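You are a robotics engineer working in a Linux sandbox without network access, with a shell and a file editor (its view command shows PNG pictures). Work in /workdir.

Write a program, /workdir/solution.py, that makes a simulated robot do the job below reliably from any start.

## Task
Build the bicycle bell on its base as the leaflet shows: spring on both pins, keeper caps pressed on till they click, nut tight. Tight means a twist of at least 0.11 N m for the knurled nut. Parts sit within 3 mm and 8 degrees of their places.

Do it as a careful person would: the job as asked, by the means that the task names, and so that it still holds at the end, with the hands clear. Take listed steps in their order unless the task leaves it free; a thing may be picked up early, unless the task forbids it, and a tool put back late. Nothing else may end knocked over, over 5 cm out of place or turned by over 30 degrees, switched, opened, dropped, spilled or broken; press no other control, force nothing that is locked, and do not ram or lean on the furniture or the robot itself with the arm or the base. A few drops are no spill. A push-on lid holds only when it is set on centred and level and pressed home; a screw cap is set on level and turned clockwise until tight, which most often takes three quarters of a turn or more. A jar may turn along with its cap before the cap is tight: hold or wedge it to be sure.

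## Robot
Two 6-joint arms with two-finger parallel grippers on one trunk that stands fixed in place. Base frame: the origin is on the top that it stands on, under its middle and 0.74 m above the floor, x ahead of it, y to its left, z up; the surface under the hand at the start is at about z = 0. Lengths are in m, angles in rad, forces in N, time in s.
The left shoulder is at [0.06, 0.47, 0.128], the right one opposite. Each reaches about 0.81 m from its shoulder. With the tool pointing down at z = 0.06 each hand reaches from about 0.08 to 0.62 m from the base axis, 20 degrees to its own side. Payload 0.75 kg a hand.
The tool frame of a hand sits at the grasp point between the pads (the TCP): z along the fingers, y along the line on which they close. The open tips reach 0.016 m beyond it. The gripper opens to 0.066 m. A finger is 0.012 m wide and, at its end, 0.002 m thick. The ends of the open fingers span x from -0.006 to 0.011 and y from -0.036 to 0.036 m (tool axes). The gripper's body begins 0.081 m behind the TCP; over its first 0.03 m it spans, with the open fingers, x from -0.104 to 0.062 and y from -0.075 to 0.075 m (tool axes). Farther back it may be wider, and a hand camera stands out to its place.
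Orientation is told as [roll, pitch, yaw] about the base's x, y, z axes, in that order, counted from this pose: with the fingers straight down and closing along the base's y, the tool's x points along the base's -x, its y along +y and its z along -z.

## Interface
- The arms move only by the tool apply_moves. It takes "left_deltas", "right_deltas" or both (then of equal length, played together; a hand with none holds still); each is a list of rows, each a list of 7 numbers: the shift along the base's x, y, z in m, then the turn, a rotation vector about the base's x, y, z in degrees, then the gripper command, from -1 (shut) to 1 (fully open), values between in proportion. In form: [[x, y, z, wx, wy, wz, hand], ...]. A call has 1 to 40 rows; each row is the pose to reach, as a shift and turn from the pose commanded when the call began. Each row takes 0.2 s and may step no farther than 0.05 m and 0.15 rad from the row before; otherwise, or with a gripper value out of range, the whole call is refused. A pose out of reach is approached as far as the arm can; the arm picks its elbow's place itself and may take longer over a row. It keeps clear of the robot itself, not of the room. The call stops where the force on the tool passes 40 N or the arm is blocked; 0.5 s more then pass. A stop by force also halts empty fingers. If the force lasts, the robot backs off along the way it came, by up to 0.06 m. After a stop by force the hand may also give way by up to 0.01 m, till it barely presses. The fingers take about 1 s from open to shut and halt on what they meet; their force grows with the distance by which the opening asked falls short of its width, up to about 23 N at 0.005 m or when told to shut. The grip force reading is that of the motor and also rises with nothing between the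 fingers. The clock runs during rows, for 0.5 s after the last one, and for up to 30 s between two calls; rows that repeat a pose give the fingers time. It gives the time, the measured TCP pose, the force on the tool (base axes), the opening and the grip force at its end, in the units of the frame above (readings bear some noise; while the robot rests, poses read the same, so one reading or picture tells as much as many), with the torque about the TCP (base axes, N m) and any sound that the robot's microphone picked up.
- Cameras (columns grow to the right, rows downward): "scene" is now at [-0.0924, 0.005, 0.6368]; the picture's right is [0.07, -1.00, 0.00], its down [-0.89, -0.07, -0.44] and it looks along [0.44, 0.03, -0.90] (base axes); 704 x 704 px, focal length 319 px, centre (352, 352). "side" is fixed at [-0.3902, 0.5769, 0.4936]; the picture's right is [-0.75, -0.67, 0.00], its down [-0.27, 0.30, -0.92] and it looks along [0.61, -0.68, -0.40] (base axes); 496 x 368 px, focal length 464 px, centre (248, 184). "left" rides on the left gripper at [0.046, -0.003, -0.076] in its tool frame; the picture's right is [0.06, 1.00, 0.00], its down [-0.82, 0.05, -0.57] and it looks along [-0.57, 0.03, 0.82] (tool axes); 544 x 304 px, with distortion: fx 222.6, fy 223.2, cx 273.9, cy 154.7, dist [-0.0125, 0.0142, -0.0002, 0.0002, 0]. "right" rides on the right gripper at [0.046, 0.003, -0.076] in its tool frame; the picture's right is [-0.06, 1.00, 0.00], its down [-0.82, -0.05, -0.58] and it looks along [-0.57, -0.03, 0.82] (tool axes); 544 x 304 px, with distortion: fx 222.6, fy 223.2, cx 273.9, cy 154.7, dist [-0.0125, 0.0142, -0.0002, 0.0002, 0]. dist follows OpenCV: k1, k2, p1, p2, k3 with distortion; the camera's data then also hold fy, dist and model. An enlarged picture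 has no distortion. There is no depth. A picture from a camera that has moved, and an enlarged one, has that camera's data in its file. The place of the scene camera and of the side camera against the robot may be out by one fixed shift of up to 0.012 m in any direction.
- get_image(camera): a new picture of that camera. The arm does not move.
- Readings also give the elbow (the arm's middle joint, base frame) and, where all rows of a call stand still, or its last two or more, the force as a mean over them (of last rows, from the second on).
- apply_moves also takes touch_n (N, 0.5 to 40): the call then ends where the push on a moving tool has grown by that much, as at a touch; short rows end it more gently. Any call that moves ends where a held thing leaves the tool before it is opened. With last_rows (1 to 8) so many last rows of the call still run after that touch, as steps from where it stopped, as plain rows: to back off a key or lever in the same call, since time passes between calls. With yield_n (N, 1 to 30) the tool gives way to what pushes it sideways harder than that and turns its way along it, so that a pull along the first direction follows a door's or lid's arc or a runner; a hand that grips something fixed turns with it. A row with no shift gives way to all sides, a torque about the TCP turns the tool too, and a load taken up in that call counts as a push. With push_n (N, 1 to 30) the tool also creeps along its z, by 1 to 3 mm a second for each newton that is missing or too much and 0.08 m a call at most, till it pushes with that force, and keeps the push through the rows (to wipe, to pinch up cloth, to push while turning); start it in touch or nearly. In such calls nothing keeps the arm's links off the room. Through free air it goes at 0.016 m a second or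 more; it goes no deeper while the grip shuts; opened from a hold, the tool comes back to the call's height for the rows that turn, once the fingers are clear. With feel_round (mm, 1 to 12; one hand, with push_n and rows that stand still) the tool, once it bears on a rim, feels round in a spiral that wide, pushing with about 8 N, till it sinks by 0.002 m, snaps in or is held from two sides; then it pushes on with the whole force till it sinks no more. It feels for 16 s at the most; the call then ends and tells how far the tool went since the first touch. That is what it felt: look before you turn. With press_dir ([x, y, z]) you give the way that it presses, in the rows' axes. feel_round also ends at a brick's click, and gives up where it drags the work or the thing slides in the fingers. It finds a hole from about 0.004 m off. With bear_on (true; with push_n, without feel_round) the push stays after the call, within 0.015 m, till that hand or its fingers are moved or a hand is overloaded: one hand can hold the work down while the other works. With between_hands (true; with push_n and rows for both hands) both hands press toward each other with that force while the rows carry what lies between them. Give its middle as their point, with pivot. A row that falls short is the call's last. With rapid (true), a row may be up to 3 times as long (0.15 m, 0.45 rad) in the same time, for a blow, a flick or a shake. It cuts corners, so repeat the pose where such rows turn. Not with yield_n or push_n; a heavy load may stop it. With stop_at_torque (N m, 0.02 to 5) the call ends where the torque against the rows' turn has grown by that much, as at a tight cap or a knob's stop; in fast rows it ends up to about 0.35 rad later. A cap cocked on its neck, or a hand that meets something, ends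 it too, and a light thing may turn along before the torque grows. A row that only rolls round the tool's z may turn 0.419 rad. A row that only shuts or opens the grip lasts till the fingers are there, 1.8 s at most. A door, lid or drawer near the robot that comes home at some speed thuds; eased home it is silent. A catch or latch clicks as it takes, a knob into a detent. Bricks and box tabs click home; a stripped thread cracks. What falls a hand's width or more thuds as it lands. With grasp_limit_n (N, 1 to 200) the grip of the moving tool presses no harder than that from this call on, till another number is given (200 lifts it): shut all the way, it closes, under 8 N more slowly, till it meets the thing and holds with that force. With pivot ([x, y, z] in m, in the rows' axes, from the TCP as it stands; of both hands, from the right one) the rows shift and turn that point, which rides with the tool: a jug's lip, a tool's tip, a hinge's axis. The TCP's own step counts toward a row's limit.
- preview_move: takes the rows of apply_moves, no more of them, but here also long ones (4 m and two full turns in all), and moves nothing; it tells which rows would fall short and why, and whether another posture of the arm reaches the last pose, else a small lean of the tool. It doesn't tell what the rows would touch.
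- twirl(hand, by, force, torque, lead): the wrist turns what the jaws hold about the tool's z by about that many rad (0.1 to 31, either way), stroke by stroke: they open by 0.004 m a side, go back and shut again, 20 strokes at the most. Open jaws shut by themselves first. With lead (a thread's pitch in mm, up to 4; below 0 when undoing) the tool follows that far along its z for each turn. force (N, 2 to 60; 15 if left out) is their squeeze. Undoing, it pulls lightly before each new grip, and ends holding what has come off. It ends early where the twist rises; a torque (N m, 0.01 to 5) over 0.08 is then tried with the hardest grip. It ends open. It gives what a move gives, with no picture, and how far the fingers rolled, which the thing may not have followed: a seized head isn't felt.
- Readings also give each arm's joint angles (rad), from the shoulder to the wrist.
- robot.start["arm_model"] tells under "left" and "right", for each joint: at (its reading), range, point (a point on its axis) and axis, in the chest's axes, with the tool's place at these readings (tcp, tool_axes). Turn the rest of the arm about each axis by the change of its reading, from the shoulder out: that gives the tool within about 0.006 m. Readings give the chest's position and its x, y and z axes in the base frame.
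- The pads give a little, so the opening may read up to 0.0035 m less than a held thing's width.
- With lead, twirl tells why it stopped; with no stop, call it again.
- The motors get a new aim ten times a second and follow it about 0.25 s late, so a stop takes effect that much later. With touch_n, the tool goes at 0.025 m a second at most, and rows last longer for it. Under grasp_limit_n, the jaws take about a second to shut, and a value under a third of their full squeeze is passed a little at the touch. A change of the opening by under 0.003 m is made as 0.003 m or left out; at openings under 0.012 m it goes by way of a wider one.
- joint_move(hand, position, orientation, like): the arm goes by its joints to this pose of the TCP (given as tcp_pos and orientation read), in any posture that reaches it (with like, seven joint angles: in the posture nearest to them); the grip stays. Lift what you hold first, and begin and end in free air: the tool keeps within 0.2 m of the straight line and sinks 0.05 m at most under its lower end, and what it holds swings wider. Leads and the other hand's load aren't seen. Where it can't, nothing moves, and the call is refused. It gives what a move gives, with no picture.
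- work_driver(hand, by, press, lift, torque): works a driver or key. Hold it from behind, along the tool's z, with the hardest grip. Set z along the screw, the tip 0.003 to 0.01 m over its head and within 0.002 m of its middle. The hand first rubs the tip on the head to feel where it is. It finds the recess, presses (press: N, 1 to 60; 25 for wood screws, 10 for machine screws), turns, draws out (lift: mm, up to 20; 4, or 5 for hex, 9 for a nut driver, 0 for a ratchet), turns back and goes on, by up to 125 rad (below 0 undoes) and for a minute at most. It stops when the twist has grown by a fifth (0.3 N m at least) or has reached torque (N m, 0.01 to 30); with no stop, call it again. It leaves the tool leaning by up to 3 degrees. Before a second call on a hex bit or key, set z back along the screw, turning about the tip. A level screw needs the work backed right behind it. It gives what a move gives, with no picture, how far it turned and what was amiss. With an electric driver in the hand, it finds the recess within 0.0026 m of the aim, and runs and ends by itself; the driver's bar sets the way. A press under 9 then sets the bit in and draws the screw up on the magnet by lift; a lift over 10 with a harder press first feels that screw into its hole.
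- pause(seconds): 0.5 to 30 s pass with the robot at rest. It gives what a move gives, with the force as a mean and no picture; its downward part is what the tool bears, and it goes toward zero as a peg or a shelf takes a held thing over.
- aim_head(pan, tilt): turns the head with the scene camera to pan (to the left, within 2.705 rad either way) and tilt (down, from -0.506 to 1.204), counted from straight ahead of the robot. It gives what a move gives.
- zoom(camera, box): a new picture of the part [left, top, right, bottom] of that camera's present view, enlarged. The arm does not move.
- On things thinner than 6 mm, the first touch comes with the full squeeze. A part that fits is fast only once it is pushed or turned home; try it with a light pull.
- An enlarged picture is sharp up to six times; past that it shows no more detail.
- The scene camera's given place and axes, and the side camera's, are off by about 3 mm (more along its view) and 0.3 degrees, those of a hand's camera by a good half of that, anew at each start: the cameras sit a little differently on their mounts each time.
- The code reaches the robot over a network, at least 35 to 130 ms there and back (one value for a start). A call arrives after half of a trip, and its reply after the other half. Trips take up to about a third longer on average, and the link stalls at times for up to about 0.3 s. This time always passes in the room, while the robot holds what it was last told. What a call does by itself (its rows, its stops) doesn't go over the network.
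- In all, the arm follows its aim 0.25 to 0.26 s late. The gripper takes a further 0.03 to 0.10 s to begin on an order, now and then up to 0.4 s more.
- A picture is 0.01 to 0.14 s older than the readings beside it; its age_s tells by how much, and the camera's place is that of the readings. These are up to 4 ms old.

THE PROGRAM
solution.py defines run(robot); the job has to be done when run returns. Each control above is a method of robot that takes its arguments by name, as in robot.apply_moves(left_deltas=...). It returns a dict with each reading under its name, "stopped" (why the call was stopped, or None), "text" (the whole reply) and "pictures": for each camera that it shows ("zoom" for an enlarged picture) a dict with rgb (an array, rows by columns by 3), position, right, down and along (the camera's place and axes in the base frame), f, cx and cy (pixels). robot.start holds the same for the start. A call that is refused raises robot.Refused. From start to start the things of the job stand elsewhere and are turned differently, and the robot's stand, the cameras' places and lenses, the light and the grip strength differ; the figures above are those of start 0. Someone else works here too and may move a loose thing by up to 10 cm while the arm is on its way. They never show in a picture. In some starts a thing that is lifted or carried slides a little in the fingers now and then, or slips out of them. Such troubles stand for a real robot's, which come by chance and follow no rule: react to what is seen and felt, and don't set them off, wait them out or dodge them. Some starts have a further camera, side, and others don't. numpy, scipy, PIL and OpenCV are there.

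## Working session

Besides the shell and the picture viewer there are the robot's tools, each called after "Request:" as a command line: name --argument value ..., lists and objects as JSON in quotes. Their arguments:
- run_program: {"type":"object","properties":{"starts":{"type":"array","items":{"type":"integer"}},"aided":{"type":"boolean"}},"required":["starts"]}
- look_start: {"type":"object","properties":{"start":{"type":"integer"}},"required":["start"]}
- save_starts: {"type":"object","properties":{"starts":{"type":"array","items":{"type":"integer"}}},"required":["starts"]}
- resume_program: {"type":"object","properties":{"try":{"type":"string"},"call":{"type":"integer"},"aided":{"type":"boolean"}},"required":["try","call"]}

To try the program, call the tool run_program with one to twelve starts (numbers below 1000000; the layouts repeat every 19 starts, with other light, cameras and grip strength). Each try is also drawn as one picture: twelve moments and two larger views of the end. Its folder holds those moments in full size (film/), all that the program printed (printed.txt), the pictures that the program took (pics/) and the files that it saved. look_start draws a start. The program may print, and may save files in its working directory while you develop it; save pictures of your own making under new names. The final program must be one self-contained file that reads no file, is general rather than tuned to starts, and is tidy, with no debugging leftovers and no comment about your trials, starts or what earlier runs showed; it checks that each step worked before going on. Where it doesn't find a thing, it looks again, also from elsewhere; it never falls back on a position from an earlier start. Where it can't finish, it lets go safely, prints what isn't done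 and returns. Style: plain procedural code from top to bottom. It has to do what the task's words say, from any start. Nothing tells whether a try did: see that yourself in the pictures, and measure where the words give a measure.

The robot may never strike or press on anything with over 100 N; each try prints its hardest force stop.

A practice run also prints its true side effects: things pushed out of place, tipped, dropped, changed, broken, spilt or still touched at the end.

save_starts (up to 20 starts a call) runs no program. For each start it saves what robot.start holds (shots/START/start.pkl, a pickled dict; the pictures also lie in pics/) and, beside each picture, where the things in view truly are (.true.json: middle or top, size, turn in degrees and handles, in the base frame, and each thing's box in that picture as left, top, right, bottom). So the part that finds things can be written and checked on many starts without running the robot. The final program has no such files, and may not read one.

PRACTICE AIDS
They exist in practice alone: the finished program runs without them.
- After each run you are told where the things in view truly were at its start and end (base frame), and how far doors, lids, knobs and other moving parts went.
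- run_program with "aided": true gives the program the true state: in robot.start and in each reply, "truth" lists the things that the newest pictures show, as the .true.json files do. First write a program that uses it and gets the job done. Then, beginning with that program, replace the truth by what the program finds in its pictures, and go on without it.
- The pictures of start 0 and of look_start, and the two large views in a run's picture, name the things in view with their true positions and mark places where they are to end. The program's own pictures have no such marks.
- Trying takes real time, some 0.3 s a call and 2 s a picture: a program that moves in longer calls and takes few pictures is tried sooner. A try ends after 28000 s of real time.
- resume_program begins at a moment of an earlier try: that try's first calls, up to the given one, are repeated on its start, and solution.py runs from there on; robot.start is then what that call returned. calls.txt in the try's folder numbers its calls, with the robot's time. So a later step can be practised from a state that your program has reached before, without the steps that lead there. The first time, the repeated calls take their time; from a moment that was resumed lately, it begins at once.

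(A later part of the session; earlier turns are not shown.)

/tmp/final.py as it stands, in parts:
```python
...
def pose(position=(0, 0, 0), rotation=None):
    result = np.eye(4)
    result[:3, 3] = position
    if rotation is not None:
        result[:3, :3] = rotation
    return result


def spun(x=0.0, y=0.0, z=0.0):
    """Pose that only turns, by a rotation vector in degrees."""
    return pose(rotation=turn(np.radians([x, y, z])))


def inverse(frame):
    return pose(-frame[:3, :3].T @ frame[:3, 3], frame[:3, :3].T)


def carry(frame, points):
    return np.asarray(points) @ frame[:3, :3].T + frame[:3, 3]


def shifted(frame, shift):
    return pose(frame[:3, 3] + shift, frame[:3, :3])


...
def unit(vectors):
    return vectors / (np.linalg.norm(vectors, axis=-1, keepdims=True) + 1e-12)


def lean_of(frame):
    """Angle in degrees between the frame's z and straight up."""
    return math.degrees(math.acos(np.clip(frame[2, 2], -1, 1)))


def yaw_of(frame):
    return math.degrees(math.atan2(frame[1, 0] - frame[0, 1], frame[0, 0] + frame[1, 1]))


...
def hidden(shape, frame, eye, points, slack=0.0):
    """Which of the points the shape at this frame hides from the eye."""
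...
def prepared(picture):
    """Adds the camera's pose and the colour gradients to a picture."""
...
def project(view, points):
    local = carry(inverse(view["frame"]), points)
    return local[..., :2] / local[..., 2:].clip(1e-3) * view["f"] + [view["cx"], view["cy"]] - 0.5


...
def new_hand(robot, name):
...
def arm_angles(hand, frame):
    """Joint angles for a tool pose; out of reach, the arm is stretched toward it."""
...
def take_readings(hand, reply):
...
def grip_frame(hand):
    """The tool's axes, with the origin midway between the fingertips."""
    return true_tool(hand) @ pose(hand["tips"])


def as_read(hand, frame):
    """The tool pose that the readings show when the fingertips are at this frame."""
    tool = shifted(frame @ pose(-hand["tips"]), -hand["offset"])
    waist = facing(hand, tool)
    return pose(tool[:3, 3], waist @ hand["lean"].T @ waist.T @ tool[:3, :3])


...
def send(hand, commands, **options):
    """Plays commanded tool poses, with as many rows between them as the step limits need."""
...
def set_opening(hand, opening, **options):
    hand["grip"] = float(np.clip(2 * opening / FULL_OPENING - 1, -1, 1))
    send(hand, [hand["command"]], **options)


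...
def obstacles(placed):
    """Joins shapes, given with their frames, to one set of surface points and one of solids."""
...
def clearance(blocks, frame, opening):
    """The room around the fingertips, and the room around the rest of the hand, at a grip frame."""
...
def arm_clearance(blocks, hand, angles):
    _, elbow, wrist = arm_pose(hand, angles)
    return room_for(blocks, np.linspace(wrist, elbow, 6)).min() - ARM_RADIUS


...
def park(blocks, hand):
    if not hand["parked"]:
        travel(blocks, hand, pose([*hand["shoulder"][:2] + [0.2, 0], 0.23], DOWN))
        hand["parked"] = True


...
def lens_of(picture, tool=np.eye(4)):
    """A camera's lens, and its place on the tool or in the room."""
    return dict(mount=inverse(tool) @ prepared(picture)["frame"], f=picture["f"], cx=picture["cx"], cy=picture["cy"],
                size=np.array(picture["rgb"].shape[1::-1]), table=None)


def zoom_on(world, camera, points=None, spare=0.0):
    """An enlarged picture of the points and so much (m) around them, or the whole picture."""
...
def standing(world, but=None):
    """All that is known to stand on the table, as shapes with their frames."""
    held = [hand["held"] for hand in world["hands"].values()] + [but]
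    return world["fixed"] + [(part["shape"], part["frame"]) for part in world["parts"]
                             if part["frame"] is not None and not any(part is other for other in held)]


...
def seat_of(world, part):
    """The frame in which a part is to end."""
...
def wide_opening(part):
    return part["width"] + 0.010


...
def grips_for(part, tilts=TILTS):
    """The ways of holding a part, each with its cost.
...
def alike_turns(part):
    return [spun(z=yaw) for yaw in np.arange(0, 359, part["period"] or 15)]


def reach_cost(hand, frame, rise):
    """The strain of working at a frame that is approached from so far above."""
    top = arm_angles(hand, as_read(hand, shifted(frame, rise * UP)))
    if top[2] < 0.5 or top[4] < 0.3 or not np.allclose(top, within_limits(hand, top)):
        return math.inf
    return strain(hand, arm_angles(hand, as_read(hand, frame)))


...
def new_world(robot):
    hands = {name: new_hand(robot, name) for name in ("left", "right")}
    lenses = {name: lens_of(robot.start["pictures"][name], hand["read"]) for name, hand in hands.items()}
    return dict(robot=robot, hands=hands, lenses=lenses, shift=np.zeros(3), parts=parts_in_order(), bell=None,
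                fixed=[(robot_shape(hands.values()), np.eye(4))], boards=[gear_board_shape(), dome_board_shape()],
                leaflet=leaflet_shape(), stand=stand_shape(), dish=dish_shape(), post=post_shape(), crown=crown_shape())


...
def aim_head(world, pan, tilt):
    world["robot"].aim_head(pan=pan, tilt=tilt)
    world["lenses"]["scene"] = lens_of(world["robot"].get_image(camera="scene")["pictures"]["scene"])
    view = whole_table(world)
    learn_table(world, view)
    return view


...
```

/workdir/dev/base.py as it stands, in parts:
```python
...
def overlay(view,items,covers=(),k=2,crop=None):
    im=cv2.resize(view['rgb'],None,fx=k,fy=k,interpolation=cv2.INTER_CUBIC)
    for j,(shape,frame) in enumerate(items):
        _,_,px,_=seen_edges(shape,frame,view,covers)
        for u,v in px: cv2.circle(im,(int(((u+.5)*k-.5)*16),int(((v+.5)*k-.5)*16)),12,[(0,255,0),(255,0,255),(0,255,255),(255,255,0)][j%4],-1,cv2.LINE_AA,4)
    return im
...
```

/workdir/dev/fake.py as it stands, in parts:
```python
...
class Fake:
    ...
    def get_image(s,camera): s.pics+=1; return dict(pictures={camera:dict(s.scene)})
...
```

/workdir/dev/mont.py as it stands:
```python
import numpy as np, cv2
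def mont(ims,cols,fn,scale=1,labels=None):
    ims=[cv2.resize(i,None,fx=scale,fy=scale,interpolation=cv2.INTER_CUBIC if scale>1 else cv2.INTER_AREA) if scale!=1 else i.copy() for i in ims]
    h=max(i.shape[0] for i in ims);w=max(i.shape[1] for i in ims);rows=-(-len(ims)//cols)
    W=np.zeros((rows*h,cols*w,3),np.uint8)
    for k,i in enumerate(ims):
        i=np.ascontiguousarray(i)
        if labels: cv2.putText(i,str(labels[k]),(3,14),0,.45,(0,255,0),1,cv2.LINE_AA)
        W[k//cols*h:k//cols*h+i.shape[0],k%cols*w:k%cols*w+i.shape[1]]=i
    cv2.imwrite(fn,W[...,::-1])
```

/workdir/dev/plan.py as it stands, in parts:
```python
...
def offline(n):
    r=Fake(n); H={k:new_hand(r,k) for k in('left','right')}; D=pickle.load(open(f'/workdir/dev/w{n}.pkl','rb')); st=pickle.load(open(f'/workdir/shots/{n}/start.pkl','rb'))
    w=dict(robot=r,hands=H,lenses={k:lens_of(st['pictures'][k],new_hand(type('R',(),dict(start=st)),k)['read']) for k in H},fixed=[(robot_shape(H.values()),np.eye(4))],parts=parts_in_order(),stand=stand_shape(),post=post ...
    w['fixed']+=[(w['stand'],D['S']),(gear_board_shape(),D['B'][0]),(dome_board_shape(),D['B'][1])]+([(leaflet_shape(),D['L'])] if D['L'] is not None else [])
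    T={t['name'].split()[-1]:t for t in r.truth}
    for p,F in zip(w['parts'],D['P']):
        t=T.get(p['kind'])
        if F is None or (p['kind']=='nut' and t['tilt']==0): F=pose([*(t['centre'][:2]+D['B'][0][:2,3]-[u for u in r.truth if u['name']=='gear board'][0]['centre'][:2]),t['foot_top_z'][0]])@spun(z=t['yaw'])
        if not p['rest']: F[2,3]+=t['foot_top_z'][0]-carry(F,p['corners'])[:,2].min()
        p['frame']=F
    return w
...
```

```bash
cd /workdir; cat > /tmp/lay.py <<'EOF'
exec(open('/workdir/dev/plan.py').read().split("if __name__")[0])
ims=[];L=[]
for n,kind in eval(sys.argv[1]):
    w=offline(n); r=w['robot']; w['lenses']['scene']=lens_of(r.scene); w['shift']=np.zeros(3)
    p=[p for p in w['parts'] if p['kind']==kind][0]; t=[t for t in r.truth if kind in t['name'] and 'board' not in t['name']][0]
    print(n,kind,t,'\n  fit',carry(p['frame'],p['middle'])*1e3,lean_of(p['frame']),'bell',w['bell'][:3,3]*1e3,yaw_of(w['bell']), 'in bell',carry(inverse(w['bell']),carry(p['frame'],p['middle']))*1e3)
    v=zoom_on(w,'scene',carry(p['frame'],p['middle']),float(sys.argv[2]))
    ims.append(overlay(v,[(p['shape'],p['frame'])],k=1)); L.append('%d %s'%(n,kind))
mont(ims,3,'/tmp/m.png',labels=L)
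EOF
python /tmp/lay.py "[(1,'rotor'),(9,'rotor'),(7,'spring'),(8,'nut'),(17,'nut'),(12,'nut')]" 0.11; python - <<'EOF'
import cv2
im=cv2.imread('/tmp/m.png'); print(im.shape); cv2.imwrite('/tmp/m.png',cv2.resize(im,None,fx=.75,fy=.75,interpolation=cv2.INTER_AREA))
EOF
```

```text
1 rotor {'name': 'bell rotor', 'centre': [0.345, 0.164, 0.014], 'size': [0.057, 0.015, 0.026], 'yaw': 32.0, 'tilt': 46, 'foot_top_z': [-0.009, 0.037]} 
  fit [347.669 165.503   5.169] 45.83284836040853 bell [321.043  40.576  78.   ] -89.7959537975049 in bell [-125.133   26.965  -72.35 ]
9 rotor {'name': 'bell rotor', 'centre': [0.327, 0.068, 0.008], 'size': [0.057, 0.015, 0.026], 'yaw': 86.0, 'tilt': 90, 'foot_top_z': [0.0, 0.015]} 
  fit [327.347  69.299   7.361] 89.95870661799553 bell [268.747 -58.655  78.   ] -90.35905446170895 in bell [-128.504   58.121  -70.035]
7 spring {'name': 'return spring', 'centre': [0.137, 0.169, 0.025], 'size': [0.04, 0.006, 0.006], 'yaw': -81.0, 'tilt': 0, 'foot_top_z': [0.022, 0.028]} 
  fit [134.268 165.774  21.089] 0.3184556334013513 bell [166.208  86.499  78.   ] -90.47134092966715 in bell [-79.066 -32.294 -57.002]
8 nut {'name': 'knurled nut', 'centre': [0.066, -0.037, 0.007], 'size': [0.016, 0.016, 0.014], 'yaw': -174.0, 'tilt': 0, 'foot_top_z': [0.0, 0.014]} 
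  fit [ 68.794 -37.273   6.899] 0.0 bell [132.755 -39.295  78.   ] 89.94091161138925 in bell [  1.791  64.039 -71.038]
17 nut {'name': 'knurled nut', 'centre': [0.353, 0.023, 0.013], 'size': [0.016, 0.016, 0.014], 'yaw': 37.0, 'tilt': 0, 'foot_top_z': [0.006, 0.02]} 
  fit [351.137  26.807  12.899] 0.0 bell [317.676  93.078  78.   ] -90.40099707041863 in bell [ 66.071  33.903 -65.077]
12 nut {'name': 'knurled nut', 'centre': [0.057, -0.221, 0.008], 'size': [0.016, 0.016, 0.014], 'yaw': 39.0, 'tilt': 90, 'foot_top_z': [-0.003, 0.018]} 
  fit [  56.237 -214.142    4.877] 90.46140198076876 bell [268.653  -4.451  78.   ] -90.01893042435024 in bell [ 210.011 -212.282  -72.589]
(1408, 2112, 3)
```

View /tmp/m.png

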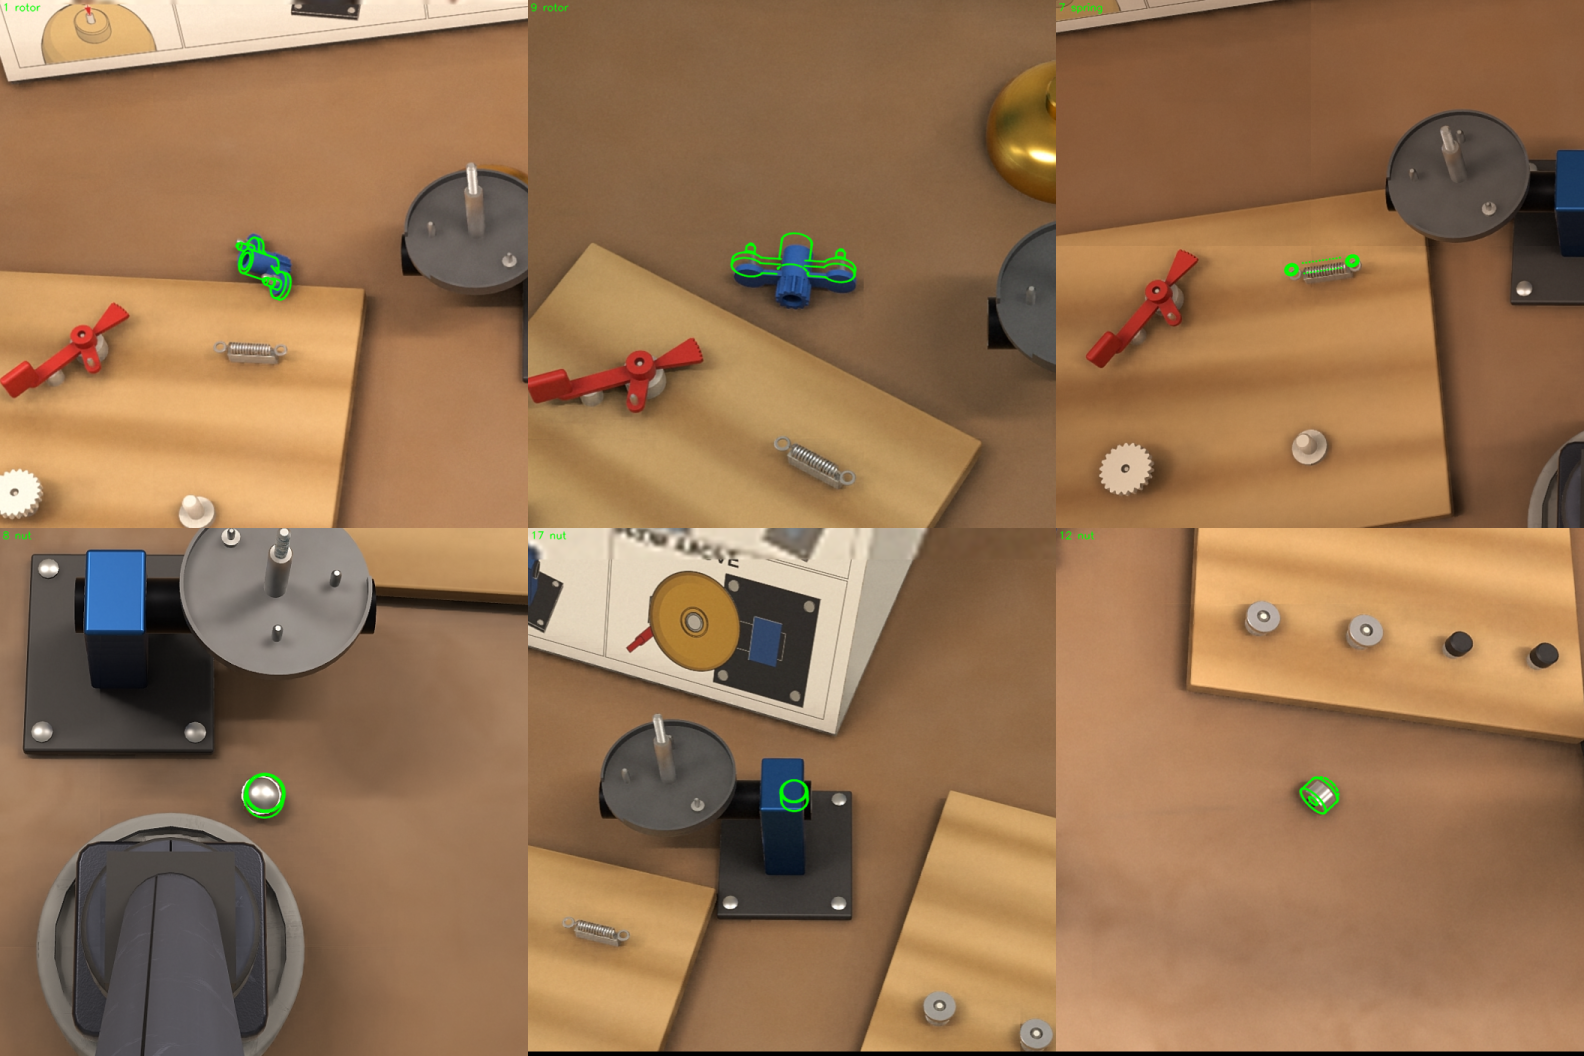

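```bash
cd /workdir; python - <<'EOF'
s=open('dev/plan.py').read()
s=s.replace("if not p['rest']: F[2,3]+=t['foot_top_z'][0]-carry(F,p['corners'])[:,2].min()","if not p['rest']: F[2,3]+=t['centre'][2]-carry(F,p['middle'])[2]")
open('dev/plan.py','w').write(s)
EOF
cat > /tmp/why.py <<'EOF'
exec(open('/workdir/dev/plan.py').read().split("if __name__")[0])
n,kind=int(sys.argv[1]),sys.argv[2]; w=offline(n)
for p in w['parts']:
    if p['kind']==kind: break
    p['frame']=seat_of(w,p); p['built']=True
around,others=obstacles(standing(w)),obstacles(standing(w,p)); rows=[]
for hand in w['hands'].values():
  for c,grip in grips_for(p,TILTS+(60,-60,72,-72,84,-84)):
    for turned in alike_turns(p):
        f=p['frame']@turned@grip
        if f[2,2]>-.3: continue
        rc=reach_cost(hand,f,HOVER)
        own=clearance(obstacles([(p['shape'],p['frame'])]),f,p['width']+2*MM)[0]
        c0=clearance(around,f,wide_opening(p))[0]
        R=[]
        for back,d in((UP,HOVER),(-f[:3,2],2*HOVER)):
            cl=np.array([clearance(around,shifted(f,s*back),wide_opening(p)) for s in(3*MM,.4*d,d)]).min(0)
            eyes=[carry(shifted(f,s*back)@pose(-hand['tips']),w['lenses'][hand['name']]['mount'][:3,3]) for s in(.01,d)]
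            R+=[*cl*1e3,any(hidden(w['stand'],w['bell'],e,f[None,:3,3],4*MM)[0] for e in eyes)]
        G=turned@grip; ac=arm_clearance(around,hand,arm_angles(hand,as_read(hand,f)))
        if rc<math.inf: rows.append((min(own*1e3,c0*1e3,max(min(R[0]-1.5,R[1]-4),min(R[3]-1.5,R[4]-4))),hand['name'][0],'yaw %.0f tilt %.0f lean %.0f head %.0f'%(np.degrees(math.atan2(-G[0,1],G[1,1])),np.degrees(math.atan2(math.hypot(*G[:2,2]),-G[2,2]))*np.sign(G[2,0]),180-lean_of(f),np.degrees(math.atan2(-f[0,1],f[1,1]))),'reach %.1f own %.1f c0 %.1f arm %.0f'%(rc,own*1e3,c0*1e3,ac*1e3),np.round(R,1)))
rows.sort(key=lambda r:-r[0]); print(n,kind,len(rows))
for r in rows[:int(sys.argv[3])]: print('%.1f'%r[0],*r[1:])
EOF
python dev/plan.py "[1,9,12]" rotor,nut; for a in "1 rotor" "9 rotor" "7 spring" "8 nut" "17 nut"; do python /tmp/why.py $a 7; done
```

```text
1: roL12s(1.3) [nuR12(0.3)>[16  0  0]] nuL0(0.0) Sl0.0 3s
9: [roL-72(4.0)>[22  6  2]] roR-12(0.4) nuR0(0.1) Sr0.0 2s
12: roR12(0.2) [nuR48(3.0)>[12 -6  0]] nuR0(0.2) Sr0.0 3s
1 rotor 136
1.4 l yaw 90 tilt -72 lean 35 head 122 reach 0.0 own 1.4 c0 2.3 arm 61 [ 1.4  9.8  0.   3.5 10.   0. ]
1.3 l yaw 90 tilt -60 lean 26 head 122 reach 0.1 own 1.3 c0 2.3 arm 78 [ 1.4 21.8  0.   3.5 22.2  0. ]
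1.3 l yaw -90 tilt 60 lean 26 head -58 reach 0.1 own 1.3 c0 2.5 arm 78 [ 1.4 15.5  0.   3.7 16.8  0. ]
1.2 l yaw 90 tilt -48 lean 20 head 122 reach 0.1 own 1.2 c0 1.6 arm 86 [ 1.4 36.   0.   3.3 36.8  0. ]
1.2 l yaw -90 tilt 48 lean 20 head -58 reach 0.1 own 1.2 c0 1.7 arm 86 [ 1.4 31.7  0.   3.6 32.3  0. ]
1.0 l yaw -45 tilt 36 lean 46 head -12 reach 0.3 own 1.0 c0 2.4 arm 88 [-0.7  9.7  0.   3.4  6.7  0. ]
1.0 l yaw 135 tilt -36 lean 46 head 168 reach 0.3 own 1.0 c0 2.9 arm 88 [-0.7 20.   0.   4.4 19.1  0. ]
9 rotor 68
0.7 l yaw 90 tilt 72 lean 18 head 176 reach 0.1 own 0.7 c0 0.7 arm 76 [ 2.6 35.2  0.   3.5 35.1  0. ]
0.7 l yaw -90 tilt -72 lean 18 head -4 reach 0.1 own 0.7 c0 0.7 arm 76 [ 2.8 33.9  0.   3.5 33.8  0. ]
0.6 l yaw -90 tilt -84 lean 6 head -4 reach 0.0 own 1.5 c0 1.4 arm 81 [ 1.8 25.6  0.   2.1 25.6  0. ]
-0.5 l yaw 90 tilt 60 lean 30 head 176 reach 0.5 own -0.5 c0 -0.5 arm 83 [ 2.4 38.8  0.   2.1 39.2  0. ]
-0.5 l yaw -90 tilt -60 lean 30 head -4 reach 0.5 own -0.5 c0 -0.5 arm 83 [ 2.2 35.2  0.   2.1 34.8  0. ]
-0.7 l yaw 90 tilt 84 lean 6 head 176 reach 0.0 own 0.4 c0 -0.2 arm 81 [ 0.5 18.   0.   0.8 18.   0. ]
-1.0 l yaw 90 tilt 48 lean 42 head 176 reach 2.0 own -1.0 c0 -1.0 arm 73 [ 1.9 27.2  0.   1.2 26.9  0. ]
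7 spring 26
1.1 l yaw -90 tilt 36 lean 36 head -171 reach 0.2 own 1.1 c0 5.1 arm 53 [-3.4 18.9  0.   4.8 18.5  0. ]
1.1 l yaw 90 tilt -48 lean 48 head 9 reach 0.2 own 1.1 c0 5.1 arm 52 [-2.4 19.   0.   4.8 19.7  0. ]
1.1 l yaw 90 tilt -60 lean 60 head 9 reach 0.3 own 1.1 c0 5.1 arm 44 [0.5 7.1 0.  4.8 8.4 0. ]
0.1 l yaw 90 tilt -36 lean 36 head 9 reach 0.2 own 1.1 c0 1.3 arm 53 [-4.2 21.   0.   1.6 21.5  0. ]
-2.0 l yaw -90 tilt 24 lean 24 head -171 reach 0.1 own 1.2 c0 -0.5 arm 72 [-4.6  8.2  0.  -0.5  8.   0. ]
-2.9 l yaw -90 tilt 48 lean 48 head -171 reach 0.2 own 1.1 c0 5.1 arm 52 [-0.4  0.5  0.   4.8  1.1  0. ]
-5.7 l yaw -90 tilt -60 lean 60 head -171 reach 0.2 own 1.2 c0 -5.4 arm 28 [-4.8 18.1  0.  -4.2  8.5  0. ]
8 nut 410
-4.0 l yaw 150 tilt -12 lean 12 head -24 reach 0.1 own 0.9 c0 0.6 arm -3 [1.  0.  0.  1.4 0.  0. ]
-4.0 r yaw 150 tilt -12 lean 12 head -24 reach 0.1 own 0.9 c0 0.6 arm -3 [1.  0.  0.  1.4 0.  0. ]
-4.7 l yaw -30 tilt 0 lean 0 head 156 reach 0.0 own 1.0 c0 -3.8 arm 39 [-3.2  0.   1.  -3.2  0.   1. ]
-4.7 r yaw -30 tilt 0 lean 0 head 156 reach 0.0 own 1.0 c0 -3.8 arm 39 [-3.2  0.   1.  -3.2  0.   1. ]
-6.1 l yaw -15 tilt 0 lean 0 head 171 reach 0.0 own 1.0 c0 -3.6 arm 39 [-4.6  0.   1.  -4.6  0.   1. ]
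-6.1 r yaw -15 tilt 0 lean 0 head 171 reach 0.0 own 1.0 c0 -3.6 arm 39 [-4.6  0.   1.  -4.6  0.   1. ]
-6.3 l yaw 60 tilt 24 lean 24 head -114 reach 1.8 own 1.0 c0 -5.5 arm 6 [-5.2 -1.3  0.  -4.7 -2.3  0. ]
17 nut 294
-3.9 r yaw 60 tilt -48 lean 48 head 97 reach 0.6 own 1.0 c0 -3.1 arm 80 [-3.1 20.1  0.  -2.4 20.6  0. ]
-4.0 l yaw -45 tilt 12 lean 12 head -8 reach 0.6 own 1.1 c0 -0.3 arm 48 [-0.3  0.   1.   0.3  0.   1. ]
-4.0 l yaw 120 tilt -12 lean 12 head 157 reach 0.8 own 0.9 c0 -0.9 arm 49 [-0.5  0.   1.   0.1  0.   1. ]
-4.0 r yaw 120 tilt -12 lean 12 head 157 reach 1.7 own 0.9 c0 -0.9 arm 49 [-0.5  0.   1.   0.1  0.   1. ]
-4.0 r yaw -90 tilt 24 lean 24 head -53 reach 0.2 own 1.1 c0 -0.9 arm 55 [-0.8 -0.   1.  -0.2  0.   1. ]
-4.0 r yaw -105 tilt 36 lean 36 head -68 reach 0.2 own 0.9 c0 -1.8 arm 34 [-1.6  0.   0.  -1.1  0.   0. ]
-4.0 r yaw -90 tilt 36 lean 36 head -53 reach 0.2 own 1.1 c0 0.6 arm 16 [0.1 0.  0.  0.2 0.  0. ]
```

```bash
cd /workdir; cat > /tmp/body.py <<'EOF'
exec(open('/workdir/dev/base.py').read())
ims=[]
for n in (0,):
    st=pickle.load(open(f'/workdir/shots/{n}/start.pkl','rb')); R=type('R',(),dict(start=st))
    for cam in ('scene','side'):
        v=prepared(st['pictures'][cam]); k=3 if cam=='scene' else 4
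        im=cv2.resize(v['rgb'],None,fx=k,fy=k,interpolation=cv2.INTER_CUBIC); P=[]
        for name in('left','right'):
            h=new_hand(R,name); G=grip_frame(h); px=(project(v,carry(G,BODY))+.5)*k; P.append(px)
            for i in range(8):
                for b in(1,2,4):
                    if not i&b: cv2.line(im,tuple(px[i].astype(int)),tuple(px[i|b].astype(int)),(0,255,0),1,cv2.LINE_AA)
        P=np.concatenate(P); lo=(P.min(0)-60).clip(0).astype(int); hi=(P.max(0)+120).astype(int)
        ims.append(im[lo[1]:hi[1],lo[0]:hi[0]]); print(ims[-1].shape)
mont(ims,1,'/tmp/m.png')
EOF
python /tmp/body.py
```

```text
(735, 1334, 3)
(422, 1095, 3)
```

View /tmp/m.png

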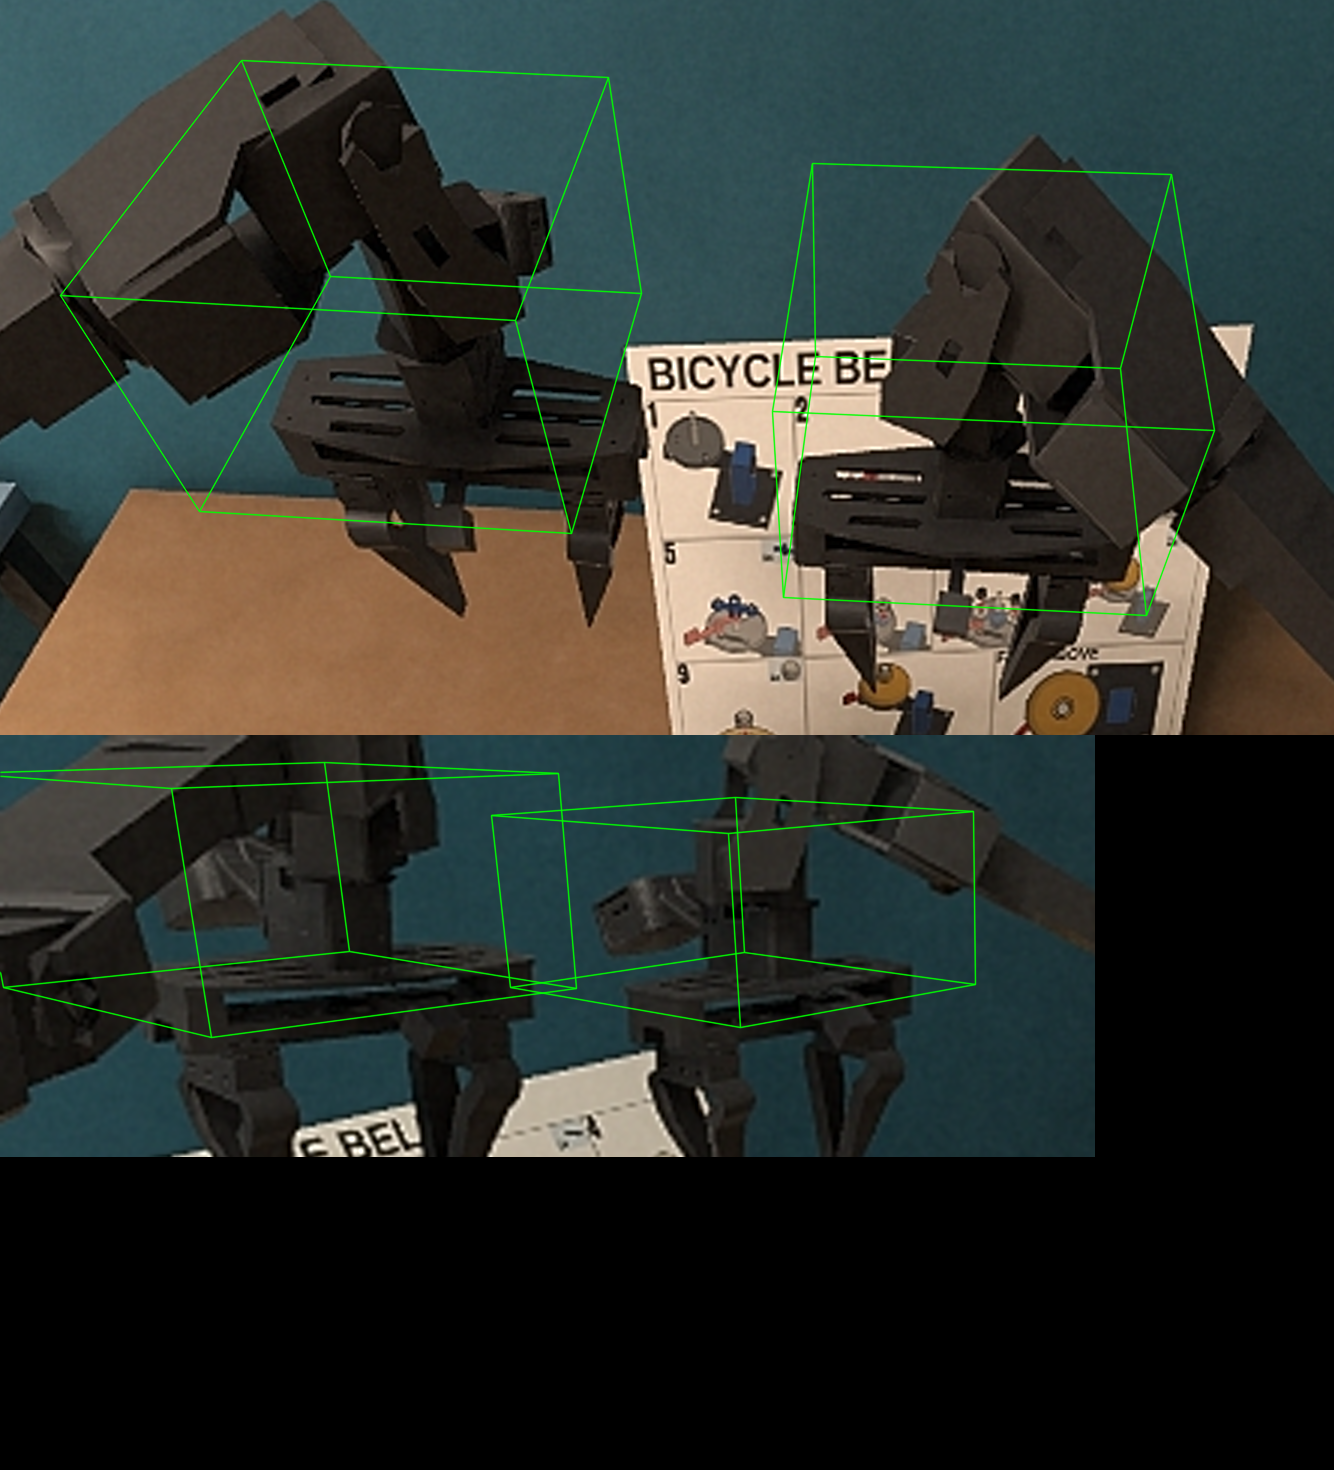

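```bash
cd /workdir; cat > solution.py <<'EOF'
exec(open('/workdir/dev/base.py').read())
def run(robot):
    w=new_world(robot); H=w['hands']; park(obstacles(w['fixed']),H['right']); h=H['left']
    robot.aim_head(pan=0.3,tilt=0.6); w['lenses']['scene']=lens_of(robot.get_image(camera='scene')['pictures']['scene'])
    eye=w['lenses']['scene']['mount'][:3,3]; out=[]
    p=np.array([.17,.17,.33]); ray=unit(p+[0,0,.08]-eye); print(eye,ray)
    z=unit(-UP+ray*ray[2]); x=ray; R0=np.c_[x,np.cross(z,x),z]
    for roll,op in ((0,.066),(90,.066),(180,.066),(-90,.066),(-90,.026),(0,.026),(180,.026)):
        F=pose(p,R0)@spun(z=roll); e=Rotation.from_matrix(F[:3,:3]@DOWN).as_euler('xyz')
        try: take_readings(h,robot.joint_move(hand='left',position=p.tolist(),orientation=e.tolist()))
        except robot.Refused as ex: print(roll,ex); continue
        h['command']=F; set_opening(h,op); send(h,[F]*3)
        v=zoom_on(w,'scene',carry(grip_frame(h),[0,0,-.1]),.15); out.append((roll,h['opening'],grip_frame(h),{k:v[k] for k in('rgb','f','cx','cy','frame')}))
    pickle.dump(out,open('out.pkl','wb'))
EOF
```

```text
(no output)
```

Request:
run_program --starts '[15]' --aided true

```text
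start 15: the program ran to its end; ended at 37 s after 31 calls; force stops 0; side effects: none; picture: runs/022_start15/film.png
truly, at the start (base frame, m): thumb lever middle [0.382, 0.352, 0.032], turned -90.0 degrees; return spring middle [0.388, 0.255, 0.025], turned -90.0 degrees; step gear middle [0.294, 0.36, 0.027], turned -90.0 degrees; bell rotor middle [0.198, 0.298, 0.013], turned 67.0 degrees; striker ring middle [0.137, -0.14, 0.025], turned -68.0 degrees; striker ring middle [0.158, -0.191, 0.025], turned -68.0 degrees; bell dome middle [0.284, -0.313, 0.018], turned 30.0 degrees; keeper cap middle [0.177, -0.237, 0.024], turned -68.0 degrees; keeper cap middle [0.194, -0.279, 0.024], turned -68.0 degrees; knurled nut middle [0.345, -0.034, 0.007], turned 125.0 degrees; dome board middle [0.215, -0.184, 0.013], turned -68.0 degrees; gear board middle [0.344, 0.305, 0.016], turned -90.0 degrees; leaflet middle [0.61, 0.091, 0.133], turned -100.0 degrees
truly, at the end (base frame, m): thumb lever middle [0.382, 0.352, 0.032], turned -90.0 degrees; return spring middle [0.388, 0.255, 0.025], turned -90.0 degrees; step gear middle [0.294, 0.36, 0.027], turned -90.0 degrees; bell rotor middle [0.198, 0.298, 0.013], turned 67.0 degrees; striker ring middle [0.137, -0.14, 0.025], turned -68.0 degrees; striker ring middle [0.158, -0.191, 0.025], turned -68.0 degrees; bell dome middle [0.284, -0.313, 0.018], turned 30.0 degrees; keeper cap middle [0.177, -0.237, 0.024], turned -68.0 degrees; keeper cap middle [0.194, -0.279, 0.024], turned -68.0 degrees; knurled nut middle [0.345, -0.034, 0.007], turned 125.0 degrees; dome board middle [0.215, -0.184, 0.013], turned -68.0 degrees; gear board middle [0.344, 0.305, 0.016], turned -90.0 degrees
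[-0.066  0.029  0.68 ] [ 0.613  0.366 -0.701]
```

```bash
cd /workdir; cat > /tmp/body2.py <<'EOF'
exec(open('/workdir/dev/base.py').read())
O=pickle.load(open('/workdir/runs/022_start15/out.pkl','rb')); ims=[];L=[]
for roll,op,G,v in O:
    if (roll,op>.04) not in ((0,True),(90,True),(-90,False),(180,False)): continue
    # rectify the tool's mid-plane: 2.6 px per mm
    k=2.6; a=np.arange(-130,130,1/k); b=np.arange(-230,20,1/k); A,B=np.meshgrid(a,b)
    P=np.stack([A,0*A,B] if roll%180 else [0*A,A,B],-1)*MM
    px=project(v,carry(G,P)).astype(np.float32); im=cv2.remap(v['rgb'],px,None,cv2.INTER_CUBIC); im=(255*(im/255.)**.55).astype(np.uint8)
    for t in range(-120,121,20): cv2.line(im,(int((t+130)*k),0),(int((t+130)*k),999),(0,255,0) if t else (255,0,0),1); cv2.putText(im,str(t),(int((t+130)*k)+2,640),0,.4,(255,255,255))
    for t in range(-220,1,20): cv2.line(im,(0,int((t+230)*k)),(999,int((t+230)*k)),(0,255,0) if t else (255,0,0),1); cv2.putText(im,str(t),(2,int((t+230)*k)-2),0,.4,(255,255,255))
    ims.append(im); L.append('%d %s %.0f'%(roll,'x' if roll%180 else 'y',op*1e3))
mont(ims,2,'/tmp/m.png',labels=L)
EOF
python /tmp/body2.py
```

```text
(no output)
```

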